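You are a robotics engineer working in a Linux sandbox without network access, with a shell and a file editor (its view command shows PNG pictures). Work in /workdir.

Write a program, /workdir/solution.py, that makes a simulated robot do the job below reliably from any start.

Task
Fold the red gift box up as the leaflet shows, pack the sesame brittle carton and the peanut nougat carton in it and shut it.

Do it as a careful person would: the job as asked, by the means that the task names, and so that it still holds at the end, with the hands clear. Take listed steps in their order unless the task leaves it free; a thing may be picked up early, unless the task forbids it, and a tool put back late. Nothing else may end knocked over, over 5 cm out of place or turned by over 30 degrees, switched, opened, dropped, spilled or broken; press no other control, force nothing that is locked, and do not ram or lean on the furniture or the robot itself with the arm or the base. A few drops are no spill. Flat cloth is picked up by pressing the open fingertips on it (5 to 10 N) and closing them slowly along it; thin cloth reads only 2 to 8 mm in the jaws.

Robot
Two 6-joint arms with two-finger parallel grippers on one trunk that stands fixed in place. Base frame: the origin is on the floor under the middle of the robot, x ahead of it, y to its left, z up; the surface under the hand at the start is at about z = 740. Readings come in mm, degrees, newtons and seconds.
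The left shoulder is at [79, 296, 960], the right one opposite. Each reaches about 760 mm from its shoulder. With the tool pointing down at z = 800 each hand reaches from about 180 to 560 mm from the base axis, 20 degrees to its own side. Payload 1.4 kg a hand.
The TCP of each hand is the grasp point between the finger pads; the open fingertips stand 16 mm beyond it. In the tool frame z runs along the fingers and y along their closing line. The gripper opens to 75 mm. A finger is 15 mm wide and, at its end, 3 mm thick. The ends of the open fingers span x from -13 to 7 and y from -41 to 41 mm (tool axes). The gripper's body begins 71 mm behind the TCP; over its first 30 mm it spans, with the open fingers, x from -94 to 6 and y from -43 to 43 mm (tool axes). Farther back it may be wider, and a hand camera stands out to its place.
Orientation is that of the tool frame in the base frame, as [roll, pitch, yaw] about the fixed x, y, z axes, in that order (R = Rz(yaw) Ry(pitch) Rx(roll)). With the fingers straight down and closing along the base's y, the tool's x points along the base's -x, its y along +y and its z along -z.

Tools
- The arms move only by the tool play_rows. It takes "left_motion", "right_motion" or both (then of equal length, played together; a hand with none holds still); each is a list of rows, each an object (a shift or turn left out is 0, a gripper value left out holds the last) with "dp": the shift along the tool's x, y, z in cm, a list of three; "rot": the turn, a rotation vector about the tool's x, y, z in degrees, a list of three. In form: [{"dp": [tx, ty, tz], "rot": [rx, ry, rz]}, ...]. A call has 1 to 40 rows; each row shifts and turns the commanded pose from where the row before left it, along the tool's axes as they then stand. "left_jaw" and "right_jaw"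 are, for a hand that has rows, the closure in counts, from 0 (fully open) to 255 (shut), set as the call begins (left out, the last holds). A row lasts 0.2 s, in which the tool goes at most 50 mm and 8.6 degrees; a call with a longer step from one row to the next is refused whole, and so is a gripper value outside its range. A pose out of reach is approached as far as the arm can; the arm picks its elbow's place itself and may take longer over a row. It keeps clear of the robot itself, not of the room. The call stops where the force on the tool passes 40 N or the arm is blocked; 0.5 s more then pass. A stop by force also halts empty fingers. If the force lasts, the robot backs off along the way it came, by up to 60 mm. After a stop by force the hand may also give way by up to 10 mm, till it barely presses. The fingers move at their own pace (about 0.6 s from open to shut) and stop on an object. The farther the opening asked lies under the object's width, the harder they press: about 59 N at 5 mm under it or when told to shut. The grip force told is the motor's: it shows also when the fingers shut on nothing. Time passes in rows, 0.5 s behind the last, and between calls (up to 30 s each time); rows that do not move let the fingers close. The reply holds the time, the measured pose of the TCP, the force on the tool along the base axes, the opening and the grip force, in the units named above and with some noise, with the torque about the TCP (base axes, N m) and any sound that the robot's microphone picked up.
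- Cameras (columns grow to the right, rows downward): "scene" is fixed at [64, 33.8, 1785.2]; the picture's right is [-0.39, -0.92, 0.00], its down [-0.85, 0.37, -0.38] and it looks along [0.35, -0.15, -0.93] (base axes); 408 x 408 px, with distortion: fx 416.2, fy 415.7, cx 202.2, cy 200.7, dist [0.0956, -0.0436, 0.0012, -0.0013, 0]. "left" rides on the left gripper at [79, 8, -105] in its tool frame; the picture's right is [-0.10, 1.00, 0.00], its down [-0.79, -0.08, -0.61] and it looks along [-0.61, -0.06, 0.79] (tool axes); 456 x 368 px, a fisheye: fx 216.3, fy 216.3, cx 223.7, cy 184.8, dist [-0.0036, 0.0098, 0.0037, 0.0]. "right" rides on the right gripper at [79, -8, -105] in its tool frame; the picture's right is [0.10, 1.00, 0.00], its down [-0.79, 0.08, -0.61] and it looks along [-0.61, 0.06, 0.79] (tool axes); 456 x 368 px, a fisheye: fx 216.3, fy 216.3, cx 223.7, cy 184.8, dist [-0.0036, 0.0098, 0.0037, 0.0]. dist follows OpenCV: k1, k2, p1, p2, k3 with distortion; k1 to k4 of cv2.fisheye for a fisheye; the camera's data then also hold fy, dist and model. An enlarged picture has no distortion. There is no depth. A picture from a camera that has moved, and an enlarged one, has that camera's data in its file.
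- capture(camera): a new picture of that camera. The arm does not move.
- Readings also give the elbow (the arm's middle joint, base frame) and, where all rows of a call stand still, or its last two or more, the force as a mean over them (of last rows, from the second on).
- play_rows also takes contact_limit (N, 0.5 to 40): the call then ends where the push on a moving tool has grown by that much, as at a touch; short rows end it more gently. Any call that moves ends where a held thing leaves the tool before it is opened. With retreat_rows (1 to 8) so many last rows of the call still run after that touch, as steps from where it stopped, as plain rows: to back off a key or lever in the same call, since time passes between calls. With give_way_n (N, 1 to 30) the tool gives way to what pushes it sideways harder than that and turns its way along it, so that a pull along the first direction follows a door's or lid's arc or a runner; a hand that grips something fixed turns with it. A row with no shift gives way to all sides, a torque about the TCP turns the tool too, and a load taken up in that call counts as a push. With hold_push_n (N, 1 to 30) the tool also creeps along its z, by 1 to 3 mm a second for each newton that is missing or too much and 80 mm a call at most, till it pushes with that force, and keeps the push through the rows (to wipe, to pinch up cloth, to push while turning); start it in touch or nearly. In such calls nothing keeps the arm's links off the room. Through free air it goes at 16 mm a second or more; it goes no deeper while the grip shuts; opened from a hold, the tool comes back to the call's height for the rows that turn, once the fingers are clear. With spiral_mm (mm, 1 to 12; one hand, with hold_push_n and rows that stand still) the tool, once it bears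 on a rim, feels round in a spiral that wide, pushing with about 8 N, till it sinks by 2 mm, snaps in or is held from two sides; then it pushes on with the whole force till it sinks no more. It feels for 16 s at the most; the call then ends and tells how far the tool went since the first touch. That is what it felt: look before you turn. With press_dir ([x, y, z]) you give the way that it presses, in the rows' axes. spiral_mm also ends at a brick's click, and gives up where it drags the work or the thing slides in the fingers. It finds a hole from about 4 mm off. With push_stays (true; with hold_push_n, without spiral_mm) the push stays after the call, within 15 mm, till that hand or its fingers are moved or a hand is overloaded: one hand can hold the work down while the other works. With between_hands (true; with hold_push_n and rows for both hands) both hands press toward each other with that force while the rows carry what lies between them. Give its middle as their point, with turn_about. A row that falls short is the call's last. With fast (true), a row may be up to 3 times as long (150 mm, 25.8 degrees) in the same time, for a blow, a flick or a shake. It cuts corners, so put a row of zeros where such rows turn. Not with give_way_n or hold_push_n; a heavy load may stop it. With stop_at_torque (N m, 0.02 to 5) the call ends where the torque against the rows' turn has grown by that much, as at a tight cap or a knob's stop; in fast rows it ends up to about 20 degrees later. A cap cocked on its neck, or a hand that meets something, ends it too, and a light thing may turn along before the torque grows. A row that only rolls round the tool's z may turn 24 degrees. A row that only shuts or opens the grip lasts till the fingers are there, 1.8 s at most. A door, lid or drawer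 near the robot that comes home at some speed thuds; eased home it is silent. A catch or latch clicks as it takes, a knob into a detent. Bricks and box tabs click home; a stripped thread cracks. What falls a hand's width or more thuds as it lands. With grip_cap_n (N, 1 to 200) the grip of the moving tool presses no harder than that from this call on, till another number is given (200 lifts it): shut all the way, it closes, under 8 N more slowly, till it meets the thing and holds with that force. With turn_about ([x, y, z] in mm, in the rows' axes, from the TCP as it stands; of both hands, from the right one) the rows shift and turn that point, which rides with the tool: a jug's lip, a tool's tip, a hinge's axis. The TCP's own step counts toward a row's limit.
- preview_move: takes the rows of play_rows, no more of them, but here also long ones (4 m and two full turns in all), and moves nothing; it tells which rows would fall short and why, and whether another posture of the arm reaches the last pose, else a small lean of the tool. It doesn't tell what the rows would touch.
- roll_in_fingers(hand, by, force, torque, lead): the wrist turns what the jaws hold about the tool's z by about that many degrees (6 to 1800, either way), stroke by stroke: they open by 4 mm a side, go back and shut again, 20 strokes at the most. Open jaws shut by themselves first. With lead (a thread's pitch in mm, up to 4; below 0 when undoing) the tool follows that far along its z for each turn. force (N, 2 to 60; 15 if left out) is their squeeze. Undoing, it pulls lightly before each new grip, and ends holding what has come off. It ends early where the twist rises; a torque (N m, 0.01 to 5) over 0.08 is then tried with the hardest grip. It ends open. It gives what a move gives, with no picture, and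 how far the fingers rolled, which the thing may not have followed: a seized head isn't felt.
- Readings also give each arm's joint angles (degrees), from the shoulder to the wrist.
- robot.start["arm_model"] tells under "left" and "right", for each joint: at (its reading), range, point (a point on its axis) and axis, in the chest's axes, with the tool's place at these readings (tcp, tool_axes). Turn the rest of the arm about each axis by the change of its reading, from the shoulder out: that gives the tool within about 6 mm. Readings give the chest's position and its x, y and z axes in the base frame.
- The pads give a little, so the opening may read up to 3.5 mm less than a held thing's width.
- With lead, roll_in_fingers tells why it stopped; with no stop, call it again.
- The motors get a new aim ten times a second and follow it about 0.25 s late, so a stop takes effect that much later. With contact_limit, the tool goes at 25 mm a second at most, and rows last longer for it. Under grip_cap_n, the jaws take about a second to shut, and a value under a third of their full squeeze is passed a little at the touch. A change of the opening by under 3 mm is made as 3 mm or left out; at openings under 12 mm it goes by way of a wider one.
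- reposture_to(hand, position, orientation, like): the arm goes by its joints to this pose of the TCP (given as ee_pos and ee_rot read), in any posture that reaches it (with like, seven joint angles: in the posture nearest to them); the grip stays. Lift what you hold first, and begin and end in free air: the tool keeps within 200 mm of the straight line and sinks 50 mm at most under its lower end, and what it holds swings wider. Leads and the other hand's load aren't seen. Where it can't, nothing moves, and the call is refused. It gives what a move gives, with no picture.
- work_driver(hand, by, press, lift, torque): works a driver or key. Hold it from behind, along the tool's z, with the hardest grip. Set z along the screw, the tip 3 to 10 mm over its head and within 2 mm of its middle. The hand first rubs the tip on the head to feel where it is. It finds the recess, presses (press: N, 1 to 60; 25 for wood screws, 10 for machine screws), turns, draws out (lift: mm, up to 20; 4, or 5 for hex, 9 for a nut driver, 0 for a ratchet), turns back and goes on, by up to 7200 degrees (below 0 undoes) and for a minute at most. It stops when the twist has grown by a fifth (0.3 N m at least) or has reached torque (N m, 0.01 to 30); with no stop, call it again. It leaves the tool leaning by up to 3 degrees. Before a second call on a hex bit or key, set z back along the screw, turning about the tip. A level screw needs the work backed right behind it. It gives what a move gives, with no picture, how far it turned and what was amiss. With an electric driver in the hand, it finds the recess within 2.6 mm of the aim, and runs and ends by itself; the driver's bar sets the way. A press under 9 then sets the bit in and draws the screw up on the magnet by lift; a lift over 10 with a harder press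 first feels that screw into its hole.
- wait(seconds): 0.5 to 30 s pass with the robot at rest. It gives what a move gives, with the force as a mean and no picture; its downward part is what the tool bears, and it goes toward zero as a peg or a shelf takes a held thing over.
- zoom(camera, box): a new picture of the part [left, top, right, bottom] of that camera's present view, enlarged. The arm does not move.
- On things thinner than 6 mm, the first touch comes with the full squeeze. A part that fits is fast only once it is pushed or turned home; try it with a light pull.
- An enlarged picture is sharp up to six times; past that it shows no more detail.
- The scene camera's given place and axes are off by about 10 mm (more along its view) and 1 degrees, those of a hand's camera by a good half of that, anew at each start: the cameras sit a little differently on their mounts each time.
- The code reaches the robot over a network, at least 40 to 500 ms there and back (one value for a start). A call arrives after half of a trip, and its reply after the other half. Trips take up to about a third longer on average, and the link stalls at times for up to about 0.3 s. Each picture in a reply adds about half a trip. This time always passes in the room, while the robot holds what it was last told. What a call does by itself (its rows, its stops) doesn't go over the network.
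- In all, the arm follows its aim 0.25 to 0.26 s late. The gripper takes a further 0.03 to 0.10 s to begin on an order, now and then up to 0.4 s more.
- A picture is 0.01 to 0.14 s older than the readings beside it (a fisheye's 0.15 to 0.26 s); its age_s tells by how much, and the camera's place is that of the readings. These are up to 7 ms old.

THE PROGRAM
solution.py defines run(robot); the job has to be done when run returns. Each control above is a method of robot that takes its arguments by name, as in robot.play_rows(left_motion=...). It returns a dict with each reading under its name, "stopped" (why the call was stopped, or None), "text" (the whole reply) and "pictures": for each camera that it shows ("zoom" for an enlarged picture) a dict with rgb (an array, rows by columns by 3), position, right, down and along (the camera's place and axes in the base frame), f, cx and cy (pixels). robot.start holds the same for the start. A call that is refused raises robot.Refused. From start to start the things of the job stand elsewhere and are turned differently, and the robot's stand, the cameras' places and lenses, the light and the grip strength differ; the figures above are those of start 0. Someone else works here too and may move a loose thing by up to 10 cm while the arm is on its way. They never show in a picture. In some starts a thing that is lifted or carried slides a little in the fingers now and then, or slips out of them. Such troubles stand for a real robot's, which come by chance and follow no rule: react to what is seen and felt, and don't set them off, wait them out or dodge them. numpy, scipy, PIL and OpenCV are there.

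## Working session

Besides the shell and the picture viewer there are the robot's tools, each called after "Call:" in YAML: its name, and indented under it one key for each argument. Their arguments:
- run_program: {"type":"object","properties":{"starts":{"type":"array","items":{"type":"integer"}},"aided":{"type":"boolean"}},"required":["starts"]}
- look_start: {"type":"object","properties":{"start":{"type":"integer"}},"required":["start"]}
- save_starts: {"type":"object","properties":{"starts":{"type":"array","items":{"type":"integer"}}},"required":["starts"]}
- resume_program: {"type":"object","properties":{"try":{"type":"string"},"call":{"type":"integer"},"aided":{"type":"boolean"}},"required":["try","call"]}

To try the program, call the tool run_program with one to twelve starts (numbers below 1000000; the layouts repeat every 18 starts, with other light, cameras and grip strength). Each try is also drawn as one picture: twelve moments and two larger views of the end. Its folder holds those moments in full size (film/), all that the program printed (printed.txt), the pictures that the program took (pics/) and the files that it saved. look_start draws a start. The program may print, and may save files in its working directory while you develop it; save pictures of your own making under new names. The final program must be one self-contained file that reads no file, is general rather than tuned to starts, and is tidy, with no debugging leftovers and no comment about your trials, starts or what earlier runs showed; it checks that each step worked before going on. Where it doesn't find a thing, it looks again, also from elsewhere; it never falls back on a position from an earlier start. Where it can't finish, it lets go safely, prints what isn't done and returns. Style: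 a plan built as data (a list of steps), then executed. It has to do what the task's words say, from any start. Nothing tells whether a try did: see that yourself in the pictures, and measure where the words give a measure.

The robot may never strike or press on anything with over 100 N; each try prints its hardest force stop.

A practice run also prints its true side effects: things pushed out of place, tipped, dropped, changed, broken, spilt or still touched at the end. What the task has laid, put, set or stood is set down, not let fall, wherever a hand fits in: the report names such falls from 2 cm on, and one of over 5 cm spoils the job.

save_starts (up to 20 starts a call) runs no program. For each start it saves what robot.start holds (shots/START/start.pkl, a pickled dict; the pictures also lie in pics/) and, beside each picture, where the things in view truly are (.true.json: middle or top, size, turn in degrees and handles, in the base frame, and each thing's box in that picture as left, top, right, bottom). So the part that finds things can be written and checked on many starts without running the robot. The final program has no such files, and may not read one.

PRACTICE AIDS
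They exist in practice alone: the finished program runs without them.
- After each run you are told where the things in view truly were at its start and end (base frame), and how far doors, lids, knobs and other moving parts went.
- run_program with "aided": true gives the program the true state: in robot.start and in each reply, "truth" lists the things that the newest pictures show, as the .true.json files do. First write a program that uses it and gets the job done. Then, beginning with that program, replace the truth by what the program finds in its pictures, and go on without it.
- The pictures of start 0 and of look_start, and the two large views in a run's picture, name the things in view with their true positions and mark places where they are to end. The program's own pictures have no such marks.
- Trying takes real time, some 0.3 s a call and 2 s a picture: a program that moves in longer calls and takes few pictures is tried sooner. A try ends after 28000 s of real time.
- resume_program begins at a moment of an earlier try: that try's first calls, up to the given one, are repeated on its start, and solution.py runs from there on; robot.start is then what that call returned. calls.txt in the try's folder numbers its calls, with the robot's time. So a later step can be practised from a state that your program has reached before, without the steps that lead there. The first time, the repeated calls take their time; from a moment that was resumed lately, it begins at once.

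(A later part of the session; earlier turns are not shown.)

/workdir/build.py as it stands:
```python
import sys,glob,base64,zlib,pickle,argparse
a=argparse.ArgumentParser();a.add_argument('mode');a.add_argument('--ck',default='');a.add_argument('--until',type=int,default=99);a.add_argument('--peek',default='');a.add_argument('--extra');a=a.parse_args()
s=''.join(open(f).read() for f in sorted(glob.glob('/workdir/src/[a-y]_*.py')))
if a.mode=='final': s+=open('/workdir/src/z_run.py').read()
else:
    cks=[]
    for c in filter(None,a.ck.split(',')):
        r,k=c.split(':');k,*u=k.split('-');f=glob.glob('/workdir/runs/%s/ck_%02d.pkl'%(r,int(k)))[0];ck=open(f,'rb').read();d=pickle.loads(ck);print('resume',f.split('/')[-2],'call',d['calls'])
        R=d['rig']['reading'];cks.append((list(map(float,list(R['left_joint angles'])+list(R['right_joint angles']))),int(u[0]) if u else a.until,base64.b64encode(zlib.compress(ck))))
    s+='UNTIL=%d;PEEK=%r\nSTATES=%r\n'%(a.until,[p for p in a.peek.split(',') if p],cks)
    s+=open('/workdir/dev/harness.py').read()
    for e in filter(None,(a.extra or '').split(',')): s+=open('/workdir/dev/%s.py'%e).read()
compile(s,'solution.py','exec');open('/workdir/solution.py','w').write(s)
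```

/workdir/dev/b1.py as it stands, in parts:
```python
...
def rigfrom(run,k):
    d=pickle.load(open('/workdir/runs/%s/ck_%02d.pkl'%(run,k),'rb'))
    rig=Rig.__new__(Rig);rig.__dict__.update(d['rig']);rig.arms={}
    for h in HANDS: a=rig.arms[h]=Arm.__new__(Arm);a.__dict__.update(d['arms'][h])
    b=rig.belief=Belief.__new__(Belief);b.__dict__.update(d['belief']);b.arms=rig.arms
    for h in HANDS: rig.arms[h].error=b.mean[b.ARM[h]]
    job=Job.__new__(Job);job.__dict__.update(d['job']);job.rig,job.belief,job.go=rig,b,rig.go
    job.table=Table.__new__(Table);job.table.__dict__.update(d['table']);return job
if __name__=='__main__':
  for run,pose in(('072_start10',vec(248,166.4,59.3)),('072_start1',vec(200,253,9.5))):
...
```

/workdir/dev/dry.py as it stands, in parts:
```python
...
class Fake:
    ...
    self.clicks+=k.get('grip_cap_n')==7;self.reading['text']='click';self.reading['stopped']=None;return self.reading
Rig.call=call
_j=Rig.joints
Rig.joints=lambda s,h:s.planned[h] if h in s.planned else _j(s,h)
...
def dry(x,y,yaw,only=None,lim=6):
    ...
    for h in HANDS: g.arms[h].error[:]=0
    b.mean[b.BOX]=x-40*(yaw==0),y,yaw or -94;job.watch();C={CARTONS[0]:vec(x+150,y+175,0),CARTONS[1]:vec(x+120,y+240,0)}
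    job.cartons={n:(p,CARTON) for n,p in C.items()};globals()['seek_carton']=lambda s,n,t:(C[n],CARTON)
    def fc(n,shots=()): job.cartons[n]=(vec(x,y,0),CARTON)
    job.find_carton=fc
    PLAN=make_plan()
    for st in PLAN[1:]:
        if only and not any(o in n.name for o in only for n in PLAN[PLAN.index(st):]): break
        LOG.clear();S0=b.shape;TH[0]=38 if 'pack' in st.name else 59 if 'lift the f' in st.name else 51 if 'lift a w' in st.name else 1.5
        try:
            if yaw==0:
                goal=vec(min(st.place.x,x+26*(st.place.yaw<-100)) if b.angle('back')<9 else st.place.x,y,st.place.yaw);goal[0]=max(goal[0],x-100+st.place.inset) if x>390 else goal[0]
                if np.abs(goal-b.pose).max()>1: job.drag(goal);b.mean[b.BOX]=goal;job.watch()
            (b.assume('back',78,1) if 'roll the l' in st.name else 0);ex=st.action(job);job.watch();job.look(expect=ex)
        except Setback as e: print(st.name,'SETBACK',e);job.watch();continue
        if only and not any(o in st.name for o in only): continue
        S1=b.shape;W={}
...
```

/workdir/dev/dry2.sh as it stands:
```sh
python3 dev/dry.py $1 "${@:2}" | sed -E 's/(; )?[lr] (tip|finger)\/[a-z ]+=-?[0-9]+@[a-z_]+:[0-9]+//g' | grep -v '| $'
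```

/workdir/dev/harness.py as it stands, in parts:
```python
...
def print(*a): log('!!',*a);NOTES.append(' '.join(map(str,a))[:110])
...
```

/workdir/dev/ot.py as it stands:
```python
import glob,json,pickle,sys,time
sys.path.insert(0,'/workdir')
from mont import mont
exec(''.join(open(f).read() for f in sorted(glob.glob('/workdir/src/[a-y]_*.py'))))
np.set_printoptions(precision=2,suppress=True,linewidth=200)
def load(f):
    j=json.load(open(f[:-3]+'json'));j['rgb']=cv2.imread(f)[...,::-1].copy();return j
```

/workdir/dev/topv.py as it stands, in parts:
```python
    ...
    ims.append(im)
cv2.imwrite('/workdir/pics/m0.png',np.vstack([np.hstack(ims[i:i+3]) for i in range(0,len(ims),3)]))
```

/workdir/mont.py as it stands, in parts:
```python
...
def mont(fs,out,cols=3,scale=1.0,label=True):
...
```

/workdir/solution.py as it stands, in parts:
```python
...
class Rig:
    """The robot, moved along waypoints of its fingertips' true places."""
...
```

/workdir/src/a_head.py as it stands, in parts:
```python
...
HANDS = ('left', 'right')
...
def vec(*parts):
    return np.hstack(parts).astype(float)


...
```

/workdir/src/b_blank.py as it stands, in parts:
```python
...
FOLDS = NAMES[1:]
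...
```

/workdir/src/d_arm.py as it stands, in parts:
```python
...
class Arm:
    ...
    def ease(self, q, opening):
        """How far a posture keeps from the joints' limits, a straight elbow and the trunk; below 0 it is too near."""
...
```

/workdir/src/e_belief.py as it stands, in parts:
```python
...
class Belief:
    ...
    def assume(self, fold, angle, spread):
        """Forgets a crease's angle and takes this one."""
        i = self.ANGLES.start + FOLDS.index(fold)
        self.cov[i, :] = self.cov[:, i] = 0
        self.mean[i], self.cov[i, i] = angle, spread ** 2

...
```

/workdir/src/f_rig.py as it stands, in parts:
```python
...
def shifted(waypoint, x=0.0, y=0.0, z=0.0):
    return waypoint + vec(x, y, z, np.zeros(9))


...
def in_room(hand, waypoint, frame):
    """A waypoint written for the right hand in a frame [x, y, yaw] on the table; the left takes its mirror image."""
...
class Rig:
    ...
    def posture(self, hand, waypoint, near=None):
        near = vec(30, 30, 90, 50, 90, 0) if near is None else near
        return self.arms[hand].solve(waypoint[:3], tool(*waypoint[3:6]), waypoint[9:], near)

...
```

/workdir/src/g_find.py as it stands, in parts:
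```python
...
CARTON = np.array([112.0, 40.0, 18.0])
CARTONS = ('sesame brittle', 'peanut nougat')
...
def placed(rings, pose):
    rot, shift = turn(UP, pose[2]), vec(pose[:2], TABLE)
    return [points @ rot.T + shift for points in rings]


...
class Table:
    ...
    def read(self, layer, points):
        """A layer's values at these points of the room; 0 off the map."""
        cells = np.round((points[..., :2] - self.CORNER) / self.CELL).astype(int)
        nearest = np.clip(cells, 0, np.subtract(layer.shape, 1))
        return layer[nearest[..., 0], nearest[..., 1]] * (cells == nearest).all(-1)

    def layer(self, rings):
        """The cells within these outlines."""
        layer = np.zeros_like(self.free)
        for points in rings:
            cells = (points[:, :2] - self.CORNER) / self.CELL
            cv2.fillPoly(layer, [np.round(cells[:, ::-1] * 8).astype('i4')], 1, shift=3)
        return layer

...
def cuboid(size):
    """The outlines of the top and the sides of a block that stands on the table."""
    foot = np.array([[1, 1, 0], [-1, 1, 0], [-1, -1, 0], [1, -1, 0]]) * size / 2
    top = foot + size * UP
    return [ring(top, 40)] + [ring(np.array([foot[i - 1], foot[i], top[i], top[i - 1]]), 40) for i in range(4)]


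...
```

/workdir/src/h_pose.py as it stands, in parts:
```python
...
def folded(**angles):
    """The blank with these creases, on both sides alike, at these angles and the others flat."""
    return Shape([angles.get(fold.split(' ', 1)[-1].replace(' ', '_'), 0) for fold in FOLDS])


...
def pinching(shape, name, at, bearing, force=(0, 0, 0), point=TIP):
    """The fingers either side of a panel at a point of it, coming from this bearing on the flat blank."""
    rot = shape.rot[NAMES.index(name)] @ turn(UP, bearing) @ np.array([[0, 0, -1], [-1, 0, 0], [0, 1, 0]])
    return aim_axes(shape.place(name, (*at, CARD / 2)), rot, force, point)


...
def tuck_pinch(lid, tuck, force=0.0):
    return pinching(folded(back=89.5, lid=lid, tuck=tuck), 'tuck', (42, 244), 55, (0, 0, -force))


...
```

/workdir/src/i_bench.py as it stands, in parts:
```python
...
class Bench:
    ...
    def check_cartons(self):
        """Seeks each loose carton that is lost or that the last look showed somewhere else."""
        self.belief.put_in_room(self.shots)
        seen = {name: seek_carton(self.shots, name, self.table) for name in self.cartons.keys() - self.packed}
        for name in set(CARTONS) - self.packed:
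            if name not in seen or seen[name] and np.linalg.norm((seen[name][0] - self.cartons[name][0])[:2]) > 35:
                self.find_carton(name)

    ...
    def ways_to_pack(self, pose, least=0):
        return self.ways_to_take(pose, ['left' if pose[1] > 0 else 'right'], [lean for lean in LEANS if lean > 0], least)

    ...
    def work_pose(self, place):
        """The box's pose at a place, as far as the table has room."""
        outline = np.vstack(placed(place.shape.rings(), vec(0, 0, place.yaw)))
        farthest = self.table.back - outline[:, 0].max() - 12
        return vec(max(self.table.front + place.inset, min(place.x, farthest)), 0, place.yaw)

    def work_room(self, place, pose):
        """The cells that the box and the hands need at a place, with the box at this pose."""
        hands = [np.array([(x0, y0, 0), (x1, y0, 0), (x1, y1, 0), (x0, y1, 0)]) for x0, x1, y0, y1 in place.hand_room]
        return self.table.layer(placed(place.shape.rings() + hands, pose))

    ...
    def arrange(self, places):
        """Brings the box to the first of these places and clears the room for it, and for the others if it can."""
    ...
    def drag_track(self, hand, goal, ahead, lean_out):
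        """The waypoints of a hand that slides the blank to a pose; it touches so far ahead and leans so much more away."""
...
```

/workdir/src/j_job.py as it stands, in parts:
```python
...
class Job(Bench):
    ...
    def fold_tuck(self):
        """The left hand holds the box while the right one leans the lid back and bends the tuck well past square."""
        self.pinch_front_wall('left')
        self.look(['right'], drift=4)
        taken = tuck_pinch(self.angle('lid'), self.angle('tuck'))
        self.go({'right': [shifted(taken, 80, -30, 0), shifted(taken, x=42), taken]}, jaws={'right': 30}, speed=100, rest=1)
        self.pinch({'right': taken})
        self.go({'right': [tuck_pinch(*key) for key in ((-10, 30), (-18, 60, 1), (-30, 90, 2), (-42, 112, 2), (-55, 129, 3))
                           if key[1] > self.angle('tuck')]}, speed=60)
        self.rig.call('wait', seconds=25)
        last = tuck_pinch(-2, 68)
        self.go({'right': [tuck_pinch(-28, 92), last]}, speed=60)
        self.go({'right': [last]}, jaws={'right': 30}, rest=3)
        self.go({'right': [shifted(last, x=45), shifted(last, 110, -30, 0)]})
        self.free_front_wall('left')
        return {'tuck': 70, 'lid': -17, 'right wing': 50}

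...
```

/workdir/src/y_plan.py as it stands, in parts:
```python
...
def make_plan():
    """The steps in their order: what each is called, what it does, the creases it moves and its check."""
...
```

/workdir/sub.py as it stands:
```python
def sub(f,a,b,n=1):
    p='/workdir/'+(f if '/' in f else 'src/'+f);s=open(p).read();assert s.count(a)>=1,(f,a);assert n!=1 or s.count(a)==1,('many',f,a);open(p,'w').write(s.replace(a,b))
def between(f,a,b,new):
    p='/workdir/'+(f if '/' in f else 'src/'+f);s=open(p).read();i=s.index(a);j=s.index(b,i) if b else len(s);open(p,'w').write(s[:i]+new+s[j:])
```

```bash
cd /workdir; python3 - <<'EOF'
from sub import *
sub('i_bench.py',"for name in set(CARTONS) - self.packed:","for name in sorted(set(CARTONS) - self.packed):")
sub('dev/dry.py',"def fc(n,shots=()): job.cartons[n]=(vec(x,y,0),CARTON)","def fc(n,shots=()): job.cartons[n]=(vec(x,y,0),CARTON);job.packed.add(n)")
sub('dev/dry.py',"TH[0]=38 if","TH[0]=38 if")
EOF
time bash dev/dry2.sh 352,0,-90/365,-15,-86/340,15,-94 tuck shut pack 2>&1 | cut -c1-400; bash dev/dry2.sh 390,0,0 lift back 2>&1 | cut -c1-400
```

```text
=== box 352.0 0.0 -90.0
   LONG ROW right [ 311. -159.  893.  246.  -11.  -33.] 296.1572408562247 73.10708021252665
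   LONG ROW left [312. 142. 890. 114. -11.  32.] 120.40640104545172 73.32480357621465
   LONG ROW left [312. 150. 890. 110. -12.  35.] 112.93803566272778 80.26202886419938
   LONG ROW right [ 312. -150.  890.  250.  -12.  -35.] 307.0929445316811 79.43168065488588
   LONG ROW right [ 323. -152.  886.  245.  -13.  -34.] 302.9776541884424 74.0300986055173
   LONG ROW left [311. 159. 893. 114. -11.  33.] 99.13058359636366 72.52015894335624
   LONG ROW left [311. 159. 893. 114. -11.  33.] 99.13055375004659 72.52009505004834
   LONG ROW right [ 344. -148.  877.  252.  -11.  -33.] 331.03359970997786 79.37120937010127
   LONG ROW left [329. 146. 878. 112. -13.  34.] 128.8270340953156 76.8125009917576
   LONG ROW right [ 323. -152.  886.  245.  -13.  -34.] 302.9774900186671 74.03008459210935
   LONG ROW left [318. 166. 870. 106. -10.  34.] 110.5077430413835 81.5504488574077
   LONG ROW right [ 300. -137.  883.  253.  -14.  -31.] 326.3322613204765 80.70352930373751
   LONG ROW left [318. 166. 870. 106. -10.  34.] 110.50755811846064 81.55047406075413
   LONG ROW right [ 320. -150.  886.  245.  -13.  -36.] 307.7434639244478 75.40595796183298
   LONG ROW left [318. 166. 870. 106. -10.  34.] 110.50729187262276 81.55050911570673
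   LONG ROW right [ 309. -150.  886.  245.  -11.  -35.] 308.8642867858467 73.97265611172531
   LONG ROW right [ 318. -166.  870.  254.  -10.  -34.] 297.9792887165674 81.9756819888858
   LONG ROW left [320. 150. 885. 115. -13.  36.] 115.47374700670431 74.78711198733097
   LONG ROW right [ 318. -166.  870.  254.  -10.  -34.] 298.0460916431878 82.11822128450214
   LONG ROW left [309. 150. 886. 115. -11.  35.] 112.33914700298504 73.33612015002926
   LONG ROW left [307. 129. 880. 106. -10.  35.] 136.55789232418303 81.46094306251268
   LONG ROW right [ 313. -155.  885.  245.  -12.  -36.] 304.29532597063474 74.85912772390846
   LONG ROW left [312. 150. 890. 110. -12.  35.] 108.05766973441318 78.87360135302883
   LONG ROW right [ 308. -129.  880.  254.  -10.  -35.] 333.2456768837906 82.00686621502314
   LONG ROW left [313. 155. 885. 115. -12.  36.] 110.05761576700372 74.21622844064623
   LONG ROW right [ 312. -150.  890.  250.  -12.  -35.] 307.0929193135836 79.43165383318583
   LONG ROW right [ 308. -129.  880.  254.  -10.  -35.] 333.2458667325163 82.00693580108853
   LONG ROW left [315. 145. 886. 114. -12.  33.] 120.30606734333125 74.01203462219851
   LONG ROW left [290. 144. 889. 115. -13.  35.] 109.56342561344803 74.11244398251087
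   LONG ROW right [ 312. -150.  890.  250.  -12.  -35.] 307.0929149852581 79.43164922519632
   LONG ROW left [309. 129. 880. 106. -10.  35.] 136.77802773819832 81.46156460898861
   LONG ROW right [ 290. -144.  889.  245.  -13.  -35.] 304.2388646425318 74.71704780579351
   LONG ROW left [312. 150. 890. 110. -12.  35.] 108.05769369735565 78.87359683851143
   LONG ROW right [ 311. -159.  893.  246.  -11.  -33.] 296.15709085925823 73.10717304968199
   LONG ROW left [311. 157. 890. 114. -11.  33.] 102.82999820714285 72.5208539679983
   LONG ROW right [ 311. -159.  893.  246.  -11.  -33.] 296.15717129389185 73.10712897806101
   LONG ROW left [311. 157. 890. 114. -11.  33.] 102.83014606261963 72.52086419707199
   LONG ROW left [328. 150. 889. 109.  -9.  39.] 114.39732724415367 80.46772536369086
   LONG ROW right [ 324. -149.  890.  248.  -12.  -38.] 306.789075516037 79.03726345470172
   LONG ROW left [309. 129. 880. 106. -10.  35.] 136.77791195799392 81.46168035132906
   LONG ROW right [ 327. -146.  895.  252.   -8.  -35.] 308.4726017959393 80.4657606238189
   LONG ROW left [312. 150. 890. 110. -12.  35.] 108.05769118375774 78.87359731206217
fold the tuck 82 | ; r J4=0@fold_tuck:1807; r ELBOW-35=5@fold_tuck:1807; hands=3@fold_tuck:1813(plate-finger); r plate/right wing=2@fold_tuck:1809; r J3=4@fold_tuck:1815
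   LONG ROW left [338. 161. 887. 115. -11.  34.] 111.52676189199867 72.7836400128565
   LONG ROW right [ 338. -161.  887.  245.  -11.  -34.] 307.07306870059784 73.41685940422487
   LONG ROW left [311. 159. 893. 114. -11.  33.] 99.13069238965907 72.52014526846436
   LONG ROW right [ 292. -140.  890.  252.  -10.  -32.] 313.13415685332785 79.87895525050583
=== box 365.0 -15.0 -86.0
   LONG ROW right [ 335. -177.  893.  250.   -9.  -34.] 274.45185462502025 76.60154060677371
   LONG ROW left [315. 123. 890. 118. -13.  31.] 138.19729909667166 69.8927143215771
   LONG ROW left [315. 132. 890. 114. -14.  34.] 130.62029082582742 76.90460020811412
   LONG ROW right [ 336. -167.  890.  254.  -10.  -36.] 285.62004808385234 83.01404197285912
   LONG ROW right [ 346. -168.  886.  249.  -10.  -35.] 283.05771160646174 77.42034764246893
   LONG ROW left [313. 141. 893. 118. -14.  32.] 116.5543203733638 69.12117841083351
   LONG ROW left [313. 141. 893. 118. -14.  32.] 116.55424682386182 69.12111376448502
   LONG ROW right [ 367. -163.  877.  256.   -9.  -33.] 309.5805535093008 82.82692560726008
   LONG ROW left [332. 129. 878. 116. -15.  33.] 145.00583836295078 73.4429610978739
   LONG ROW right [ 346. -168.  886.  249.  -10.  -35.] 283.0574997787746 77.42033814564414
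   LONG ROW left [319. 148. 870. 110. -12.  34.] 126.71637827362201 78.03900625233632
   LONG ROW right [ 323. -155.  883.  257.  -12.  -32.] 303.4993373648674 84.22727785223975
   LONG ROW left [319. 148. 870. 110. -12.  34.] 126.7163173292054 78.03906600882995
   LONG ROW right [ 343. -167.  886.  249.  -10.  -37.] 287.3598534820127 78.74093025101203
   LONG ROW left [319. 148. 870. 110. -12.  34.] 126.7162301036051 78.03915064365216
   LONG ROW right [ 333. -167.  886.  249.   -9.  -35.] 285.6973530756161 76.8778271477011
   LONG ROW right [ 343. -183.  870.  258.   -7.  -35.] 277.7850339682107 85.51294951617287
   LONG ROW left [322. 132. 885. 119. -15.  35.] 132.21721199196497 71.43837957281143
   LONG ROW right [ 343. -183.  870.  258.   -7.  -35.] 277.78500973763647 85.5129229415398
   LONG ROW left [312. 131. 886. 119. -14.  34.] 130.77605476060654 70.25719559729714
   LONG ROW left [312. 111. 880. 110. -12.  34.] 154.59292628626133 78.67243065467044
   LONG ROW right [ 337. -172.  885.  249.  -10.  -37.] 283.1106135524545 78.2387200685484
   LONG ROW left [315. 132. 890. 114. -14.  34.] 125.54915871226655 74.71079665718142
   LONG ROW right [ 330. -147.  880.  258.   -7.  -35.] 311.61595923170523 85.119211812456
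   LONG ROW left [316. 137. 885. 119. -15.  35.] 126.66143449453651 70.91321525680586
   LONG ROW right [ 336. -167.  890.  254.  -10.  -36.] 285.6848113812989 82.87646622607713
   LONG ROW right [ 330. -147.  880.  258.   -7.  -35.] 311.6161940907248 85.11926464174083
   LONG ROW left [318. 128. 886. 118. -15.  32.] 137.8927170005649 70.64596361678234
   LONG ROW left [293. 124. 889. 119. -15.  34.] 126.22194803721425 70.39047429643568
   LONG ROW right [ 336. -167.  890.  254.  -10.  -36.] 285.6848031922382 82.8764614235145
   LONG ROW left [313. 111. 880. 110. -12.  34.] 154.68354364284534 78.81777340375878
   LONG ROW right [ 313. -163.  889.  249.  -10.  -35.] 281.50288864304605 77.87703158257528
   LONG ROW left [315. 132. 890. 114. -14.  34.] 125.54919686260901 74.71079172968888
   LONG ROW right [ 335. -177.  893.  250.   -9.  -34.] 274.451700995488 76.60162940749576
   LONG ROW left [313. 138. 890. 118. -14.  32.] 120.1365823612584 69.1222178572192
   LONG ROW right [ 335. -177.  893.  250.   -9.  -34.] 274.4517927482405 76.60158259412775
   LONG ROW left [313. 138. 890. 118. -14.  32.] 120.13684328022018 69.1222232166846
   LONG ROW left [330. 133. 889. 113. -12.  38.] 130.4330476557222 77.14134491596302
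   LONG ROW right [ 347. -165.  890.  252.   -9.  -39.] 287.22948260015517 81.9169331380989
   LONG ROW left [313. 111. 880. 110. -12.  34.] 154.68345085293913 78.81788078418059
   LONG ROW right [ 350. -162.  895.  256.   -6.  -36.] 289.37420565008136 83.97416857030152
   LONG ROW left [315. 132. 890. 114. -14.  34.] 125.54919286082216 74.71079224655874
fold the tuck 82 | ; r J4=0@fold_tuck:1807; r ELBOW-35=2@fold_tuck:1807; hands=3@fold_tuck:1813(plate-finger); r plate/right wing=2@fold_tuck:1809
   LONG ROW left [339. 145. 887. 119. -14.  33.] 130.40811671276285 69.8915598502338
   LONG ROW right [ 362. -177.  887.  249.   -9.  -35.] 289.9061373822103 77.45497548499021
   LONG ROW left [313. 141. 893. 118. -14.  32.] 116.55442500892296 69.12116111762296
   LONG ROW right [ 315. -159.  890.  256.   -8.  -32.] 293.029332782235 83.49511143993598
=== box 340.0 15.0 -94.0
   LONG ROW right [ 288. -141.  893.  242.  -14.  -32.] 319.8928647250874 69.67327674726546
   LONG ROW left [310. 159. 890. 110.  -9.  33.] 103.85596002473768 76.81126142906623
   LONG ROW left [311. 167. 890. 106. -10.  36.] 96.55946624755916 83.64407205797022
   LONG ROW right [ 290. -132.  890.  246.  -14.  -34.] 330.26010374517085 76.0079953562855
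   LONG ROW right [ 300. -134.  886.  241.  -15.  -33.] 325.9776864337707 70.86845696839313
   LONG ROW left [310. 177. 893. 110.  -9.  34.] 83.32065857221802 75.97809402529866
   LONG ROW left [310. 177. 893. 110.  -9.  34.] 83.32066059406931 75.97803476861621
   LONG ROW right [ 321. -132.  877.  248.  -13.  -32.] 354.72681112110723 76.21097641199759
   LONG ROW left [327. 162. 878. 108. -10.  35.] 114.14311667195089 80.23264377893182
   LONG ROW right [ 300. -134.  886.  241.  -15.  -33.] 325.9776997993364 70.86845290224478
   LONG ROW left [318. 183. 870. 102.  -7.  35.] 96.79058126429237 84.90624557987641
   LONG ROW right [ 279. -118.  883.  249.  -16.  -30.] 350.7224569580485 77.2073136417735
   LONG ROW left [318. 183. 870. 102.  -7.  35.] 96.79043683450402 84.9063022985991
   LONG ROW right [ 297. -132.  886.  241.  -15.  -35.] 330.2488514420036 71.99199587222904
   LONG ROW left [318. 183. 870. 102.  -7.  35.] 96.79022873031367 84.90638338202862
   LONG ROW right [ 287. -131.  886.  241.  -14.  -34.] 334.0872880455117 71.16499387338345
   LONG ROW right [ 294. -148.  870.  250.  -12.  -34.] 320.99200091186333 78.57132747419038
   LONG ROW left [318. 167. 885. 111. -10.  37.] 100.1597549769846 78.09326792922013
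   LONG ROW right [ 294. -148.  870.  250.  -12.  -34.] 320.9918768101205 78.57131653977194
   LONG ROW left [308. 167. 886. 111.  -9.  35.] 95.10256764706118 76.36357671776412
   LONG ROW left [305. 147. 880. 102.  -7.  35.] 119.71903603325647 84.52366965845579
   LONG ROW right [ 291. -137.  885.  241.  -15.  -35.] 327.47388082242117 71.51312671260968
   LONG ROW left [311. 167. 890. 106. -10.  36.] 92.04799971959503 82.28762649491648
   LONG ROW right [ 287. -111.  880.  250.  -12.  -34.] 356.38166524375004 78.53460995718142
   LONG ROW left [312. 172. 885. 111. -10.  37.] 95.0885632420052 77.56161738148178
   LONG ROW right [ 290. -132.  890.  246.  -14.  -34.] 330.5535693326067 75.49168492785064
   LONG ROW right [ 287. -111.  880.  250.  -12.  -34.] 356.3818340343669 78.53469334611917
   LONG ROW left [313. 163. 886. 110. -10.  34.] 104.14069073046952 77.43117883147919
   LONG ROW left [288. 163. 889. 111. -10.  35.] 93.53913596473495 77.42186714540127
   LONG ROW right [ 290. -132.  890.  246.  -14.  -34.] 330.5535742265294 75.49167911051163
   LONG ROW left [306. 147. 880. 102.  -7.  35.] 119.98413929988932 84.52470893175253
   LONG ROW right [ 268. -124.  889.  241.  -15.  -34.] 327.4802822077731 70.96767003243511
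   LONG ROW left [311. 167. 890. 106. -10.  36.] 92.04801270564002 82.28762234627187
   LONG ROW right [ 288. -141.  893.  242.  -14.  -32.] 319.89277754255517 69.67335457057125
   LONG ROW left [310. 174. 890. 110.  -9.  34.] 87.12812607405931 75.97831300764175
   LONG ROW right [ 288. -141.  893.  242.  -14.  -32.] 319.89280804542693 69.67331863376096
   LONG ROW left [310. 174. 890. 110.  -9.  34.] 87.12816626514574 75.97833404193746
   LONG ROW left [326. 166. 889. 105.  -6.  40.] 99.92192274995683 83.82905299831975
   LONG ROW right [ 302. -132.  890.  244.  -15.  -37.] 328.55515216461174 76.05641762862581
   LONG ROW left [306. 147. 880. 102.  -7.  35.] 119.9202088596292 84.70016441212364
   LONG ROW right [ 305. -129.  895.  248.  -11.  -34.] 329.632908397777 76.98062703661867
   LONG ROW left [311. 167. 890. 106. -10.  36.] 92.04801134346559 82.2876227814444
fold the tuck 82 | ; hands=3@fold_tuck:1813(plate-finger); r plate/right wing=2@fold_tuck:1809; r J3=3@fold_tuck:1815
   LONG ROW left [337. 177. 887. 111.  -9.  35.] 97.4862545668294 76.62647864881622
   LONG ROW right [ 314. -145.  887.  241.  -14.  -33.] 332.11444447870787 70.50526837231388
   LONG ROW left [310. 177. 893. 110.  -9.  34.] 83.32076387265752 75.97808612378373
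   LONG ROW right [ 271. -121.  890.  248.  -12.  -31.] 335.18740202784977 76.30580824737903
=== box 390.0 0.0 0.0
   LONG ROW left [322. 143. 878. 105.  -8.  34.] 130.0955314644708 82.16289464163732
   LONG ROW right [ 315. -139.  878.  249.  -12.  -33.] 327.3177832790742 77.82628447957987
   LONG ROW right [ 297. -147.  893.  234.  -18.  -30.] 312.22389475122986 63.1624049737125
   LONG ROW left [360. 147. 890. 102.  -4.  34.] 131.71102969889373 83.97197375384424
   LONG ROW left [362. 155. 890.  98.  -4.  37.] 126.3011069887322 90.60851878250438
   LONG ROW right [ 300. -138.  890.  238.  -19.  -32.] 322.2050939950685 69.3098021438354
   LONG ROW right [ 302. -141.  887.  233.  -20.  -30.] 318.42677671055566 64.12268196167393
   LONG ROW left [363. 164. 893. 102.  -4.  35.] 116.0316618102869 83.08994073610104
lift a wing 105 | r 70-LAG=-2@prise:1592
   LONG ROW left [363. 164. 893. 102.  -4.  35.] 116.03163533545734 83.08991447205584
   LONG ROW right [ 333. -142.  877.  237.  -18.  -29.] 348.4646348654068 67.17086672447651
lift the front wall 87 | r 70-LAG=-9@prise:1597
   LONG ROW left [370. 148. 879.  98.  -4.  35.] 143.92629835832096 88.06150348714209
   LONG ROW right [ 306. -135.  879.  242.  -16.  -31.] 335.4416122622724 71.70818152934555
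   LONG ROW left [367. 146. 878. 112. -13.  34.] 144.95752094552708 76.83098777764647
   LONG ROW right [ 361. -152.  886.  245.  -13.  -34.] 299.5441295153063 74.04505409350189
raise the back wall 222 | ; l 70-LAG=-2@unpin:1558
   LONG ROW left [356. 166. 870. 106. -10.  34.] 124.15136142130414 81.42680821908385
   LONG ROW right [ 338. -137.  883.  253.  -14.  -31.] 320.1499709928741 80.71603876797586
   LONG ROW left [357. 160. 875. 108.  -9.  33.] 124.48170231710478 79.03575582160386
   LONG ROW right [ 357. -160.  875.  253.   -9.  -33.] 295.9003417484653 79.59667445974253
   LONG ROW left [318. 166. 870. 106. -10.  34.] 110.50764889812707 81.5504448040135
   LONG ROW right [ 320. -150.  885.  245.  -13.  -36.] 307.744069788801 75.40573305091617
   LONG ROW left [318. 166. 870. 106. -10.  34.] 110.50729187262299 81.55050911570676
   LONG ROW right [ 309. -150.  886.  245.  -11.  -35.] 308.864286785847 73.97265611172557
   LONG ROW right [ 318. -166.  870.  254.  -10.  -34.] 297.9792887165676 81.9756819888858
   LONG ROW left [320. 150. 885. 115. -13.  36.] 115.47374700670404 74.78711198733095
real	0m24.223s
user	0m24.282s
sys	0m0.041s
```

```bash
cd /workdir; cat > dev/p1.py <<'EOF'
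exec(open('/workdir/dev/b1.py').read().split("if __name__")[0])
def sim(run,show=True):
    j=rigfrom(run,1);j.packed=set();j.shots=[];j.check_cartons=lambda:None;b=j.belief;T=j.table;out=[];plan=make_plan()
    img=np.dstack([T.free*150+T.top*60]*3).astype('u1')
    def mark(rings,c): img[T.layer(rings)>0]=c
    for n,(p,s) in j.cartons.items(): mark(placed(cuboid(s),p),(0,160,255))
    def park(n,h,l,p): out.append('%d:%s %s->%s %s%d'%(k,n[:3],j.cartons[n][0].round().astype(int),p.round().astype(int),h[0],l));j.cartons[n]=(p,CARTON)
    j.park=park;j.watch=lambda:None;j.look=lambda **k:None
    def drag(goal):
        E=[]
        for h in HANDS:
            W=((0, 0), (25, 0), (45, 0), (45, 12), (-25, -5), (-45, -10));tr=[j.drag_track(h,goal,*w) for w in W]
            e=[min(4,j.rig.ease(h,[t[0],shifted(t[0],z=45),shifted(t[0],z=100),t[-1]],75)) for t in tr];i=int(np.argmax(e))
            if i or e[i]<4: E.append('%s%s=%.0f'%(h[0],W[i],e[i]))
        if E: out.append('drag'+' '.join(E))
    j.drag=j.pull=drag;t0=time.time()
    for k in range(1,15):
        if k==3: b.assume('right wing',11,1)
        if k>4: b.mean[b.ANGLES]=[{'back':88,'front':88*(k>5)}.get(f,0) for f in FOLDS]
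        try: j.arrange([s.place for s in plan[k:]])
        except Setback as e: out.append('%d FAIL %s'%(k,e));break
    W=np.any([j.work_room(s.place,j.work_pose(s.place)) for s in plan[1:]],0);img[W]=img[W]*vec(.6,.6,1)
    for n,(p,s) in j.cartons.items(): mark(placed(cuboid(s),p),(0,200,0))
    print(run,T.front,T.back,'%.0fs'%(time.time()-t0),' | '.join(out),[j.ways_to_pack(p)[:1] for p,s in j.cartons.values()],flush=True)
    img=cv2.resize(img[::-1,::-1],None,fx=1.5,fy=1.5,interpolation=0);cv2.putText(img,run,(3,14),0,.45,(0,255,255));return img
mont([sim(r) for r in sys.argv[1:]],'/workdir/pics/m0.png',4)
EOF
python3 dev/p1.py 071_start0 072_start{1,2,3,5,7,8,10,13} 069_start14
```

```text
Traceback (most recent call last):
  File "/workdir/dev/p1.py", line 26, in <module>
    mont([sim(r) for r in sys.argv[1:]],'/workdir/pics/m0.png',4)
          ~~~^^^
  File "/workdir/dev/p1.py", line 3, in sim
    j=rigfrom(run,1);j.packed=set();j.shots=[];j.check_cartons=lambda:None;b=j.belief;T=j.table;out=[];plan=make_plan()
  File "<string>", line 3, in rigfrom
FileNotFoundError: [Errno 2] No such file or directory: '/workdir/runs/071_start0/ck_01.pkl'
```

```bash
cd /workdir; python3 - <<'EOF'
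from sub import *
sub('dev/dry.py',"Rig.call=call\n","Rig.call=call;Rig.start_afresh=lambda *a:None\n")
EOF
grep -h -i "blocked" runs/0[5-7]*/log.txt | sed -E 's/^ *[0-9]+ +[0-9]+ +//' | cut -c1-210 | head -8; ls runs/0{69,70,71}_start0/ck_01* runs/*_start14/ck_01* 2>/dev/null| tail -3
mv src src_new; mv src_v3 src; cp dev/dry.py /tmp/dry_new.py; sed -i 's/;job.packed.add(n)//' dev/dry.py;  bash dev/dry2.sh 390,0,0 lift back 2>&1 | cut -c1-200 | head -4; mv src src_v3; mv src_new src; cp /tmp/dry_new.py dev/dry.py; python3 build.py final; sed -n '1592p;1597p' solution.py
```

```text
mv bend:1447<raise_back_wall:1534  r[92  0 90] d[10 32 27] F[0 1 0] o1.4 stopped in row 2 (right hand): the arm was blocked; the commanded pose is now the measured one ['stopped in row 2 (right hand): the arm w
!! raise the back wall: a move fell short (stopped in row 2 (right hand): the arm was blocked; the commanded pose is now the measured one)
mv   l[-38 -99  15] d[ -6 -12  -2] F[0 0 0] o23.7 stopped in row 5 (left hand): the arm was blocked (hand on something outside); the commanded pose is now the measured one ['stopped in row 5 (left hand): the ar
RES (30, 7, 10, 4) a move fell short (stopped in row 5 (left hand): the arm was blocked (hand on something outside); the commanded pose is now the measured one)
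mv   l[-37 -99  14] d[-3 -9 -1] F[1 0 1] o24.1 stopped in row 5 (left hand): the arm was blocked (hand on something outside); the commanded pose is now the measured one ['stopped in row 5 (left hand): the arm w
RES (18, 7, 10, 4) a move fell short (stopped in row 5 (left hand): the arm was blocked (hand on something outside); the commanded pose is now the measured one)
mv   l[-42 -99  12] d[-3 -7 -1] F[ 1 -1  0] o23.8 stopped in row 5 (left hand): the arm was blocked (hand on something outside); the commanded pose is now the measured one ['stopped in row 5 (left hand): the ar
RES (0, 7, 10, 4) a move fell short (stopped in row 5 (left hand): the arm was blocked (hand on something outside); the commanded pose is now the measured one)
runs/064_start14/ck_01.pkl
runs/069_start0/ck_01.pkl
runs/069_start14/ck_01.pkl
=== box 390.0 0.0 0.0
lift the front wall 85 | r 70-LAG=-9@prise:1536
lift a wing 103 | r 70-LAG=1@prise:1529
raise the back wall 217 | ; l 70-LAG=-0@pin:1496
        self.go({hand: [pose(span, 0, press, 0.75)]}, jaws={hand: 0}, grip_cap_n=grip, rest=5)
            self.go({hand: [pose(span, tilt, press)]}, jaws={hand: 1 - number % 2}, grip_cap_n=grip, speed=40)
```

```bash
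cd /workdir; cat > /tmp/t.py <<'EOF'
exec(open('/workdir/dev/b1.py').read().split("if __name__")[0])
j=rigfrom('072_start3',17);g=j.rig;a=g.arms['right'];a.error[:]=0
for X in (340,352,365):
  for bearing in (25,35,45,55):
    o=[]
    for lid,tuck in((-22,0),(-12,0),(-10,30),(-30,90),(-42,112),(-55,129),(-60,130),(-2,68)):
        w=in_room('right',pinching(folded(back=89.5, lid=lid, tuck=tuck), 'tuck', (42, 244), bearing),vec(X,0,-90));q,ok=g.posture('right',w)
        r=np.minimum(q-a.limits[:,0],a.limits[:,1]-q);o.append('J%d=%2.0f e%3.0f%s'%(r.argmin()+1,r.min(),q[2],' ' if ok else '!'))
    print(X,bearing,*o)
EOF
python3 /tmp/t.py
```

```text
340 25 J5=20 e 78  J5=23 e 96  J5=34 e127  J3=25 e149  J4= 9 e148  J4= 1 e144  J4= 6 e143  J3=13 e161 
340 35 J4=20 e 65  J5=32 e 85  J5=45 e122  J3=24 e150  J4=12 e151  J4= 2 e147  J4= 8 e146  J3=12 e162 
340 45 J4= 6 e 49  J4=26 e 75  J5=57 e117  J3=25 e149  J4=16 e151  J4= 5 e148  J4=11 e146  J3=14 e160 
340 55 J4= 0 e 40  J4=16 e 64  J6=61 e110  J3=28 e146  J4=21 e149  J4= 9 e147  J4=16 e145  J3=18 e156 
352 25 J5=20 e 73  J5=23 e 92  J5=33 e124  J3=28 e146  J4=11 e145  J4= 3 e142  J4= 9 e140  J3=15 e159 
352 35 J4=16 e 58  J5=32 e 81  J5=44 e120  J3=27 e147  J4=13 e148  J4= 4 e145  J4=10 e143  J3=15 e159 
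352 45 J4= 1 e 40  J4=24 e 70  J5=56 e114  J3=27 e147  J4=17 e148  J4= 7 e146  J4=13 e144  J3=16 e158 
352 55 J4= 0 e 36  J4=13 e 58  J6=60 e108  J3=30 e144  J4=22 e146  J4=11 e144  J4=18 e143  J3=20 e154 
365 25 J5=20 e 67  J5=23 e 87  J5=32 e121  J4=30 e143  J4=13 e142  J4= 6 e139  J4=11 e137  J3=18 e156 
365 35 J4=12 e 50  J5=32 e 76  J5=44 e117  J3=29 e145  J4=15 e145  J4= 6 e142  J4=12 e140  J3=17 e157 
365 45 J4= 0 e 34  J4=21 e 65  J5=55 e111  J3=30 e144  J4=19 e146  J4= 9 e143  J4=15 e141  J3=18 e156 
365 55 J4= 0 e 32  J4=10 e 51  J6=59 e105  J3=33 e141  J4=24 e144  J4=12 e142  J4=19 e140  J3=22 e152 
```

```bash
cd /workdir; python3 - <<'EOF'
from sub import *
sub('h_pose.py',"'tuck', (42, 244), 55,","'tuck', (42, 244), 38,")
sub('j_job.py',"(-42, 112, 2), (-55, 129, 3))","(-43, 112, 2), (-58, 130, 3))")
EOF
bash dev/dry2.sh 352,0,-90/365,-15,-86/340,15,-94 tuck shut pack 2>&1 | cut -c1-300;  python3 dev/p1.py 069_start0 072_start{1,2,3,5,7,8,10,13} 069_start14 | cut -c1-420
```

```text
=== box 352.0 0.0 -90.0
fold the tuck 84 | ; r plate/right wing=2@fold_tuck:1813; r J3=0@fold_tuck:1815
=== box 365.0 -15.0 -86.0
fold the tuck 84 | ; r J4=1@fold_tuck:1807; r plate/right wing=2@fold_tuck:1813
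=== box 340.0 15.0 -94.0
fold the tuck 84 | ; r plate/right wing=2@fold_tuck:1813; r J3=0@fold_tuck:1815
069_start0 252.0 724.0 2s 4:ses [561 165 148]->[576 192 150] l26 [[('left', 26)], [('left', 14)]]
072_start1 128.0 584.0 2s 1:ses [ 262  252 -171]->[240 288  90] l-22 | 1:pea [437 182  63]->[488 232 150] l14 [[('left', 14)], [('left', 14)]]
072_start2 292.0 744.0 2s 1:pea [562 162 150]->[584 184 150] l26 | 1:ses [378  33 174]->[368 432  30] l14 [[('left', 14)], [('left', 26)]]
072_start3 136.0 588.8 2s 1:pea [448 174 101]->[488 232 150] l14 | 1:ses [471  66 174]->[592 264 150] l26 [[('left', 26)], [('left', 14)]]
072_start5 236.0 716.0 1s 1:ses [384 130  49]->[488 240 150] l14 | 1 FAIL there is no room for the peanut nougat carton [[('left', 14)], []]
072_start7 236.0 708.0 2s 1:ses [385 234 160]->[384 296   0] l14 | 1:pea [ 542  163 -158]->[560 192 150] l26 [[('left', 14)], [('left', 26)]]
072_start8 140.0 620.8 3s 1:ses [261 157  61]->[536 200 150] l36 | 1:pea [ 420  104 -176]->[624 240 150] l26 | dragl(25, 0)=4 [[('left', 14)], [('left', 36)]]
072_start10 192.0 660.0 2s 1:ses [256 165  99]->[272 296  30] l2 [[('left', 2)], [('left', 14)]]
072_start13 176.0 640.0 3s 1:pea [546 173  88]->[552 192 150] l26 | 1:ses [361 103 147]->[648 240   0] l36 [[('left', 36)], [('left', 14)]]
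069_start14 288.0 768.0 1s 1:pea [523 232  89]->[552 232 150] l14 [[('left', 14)], [('left', 14)]]<string>:932: RuntimeWarning: overflow encountered in multiply
```

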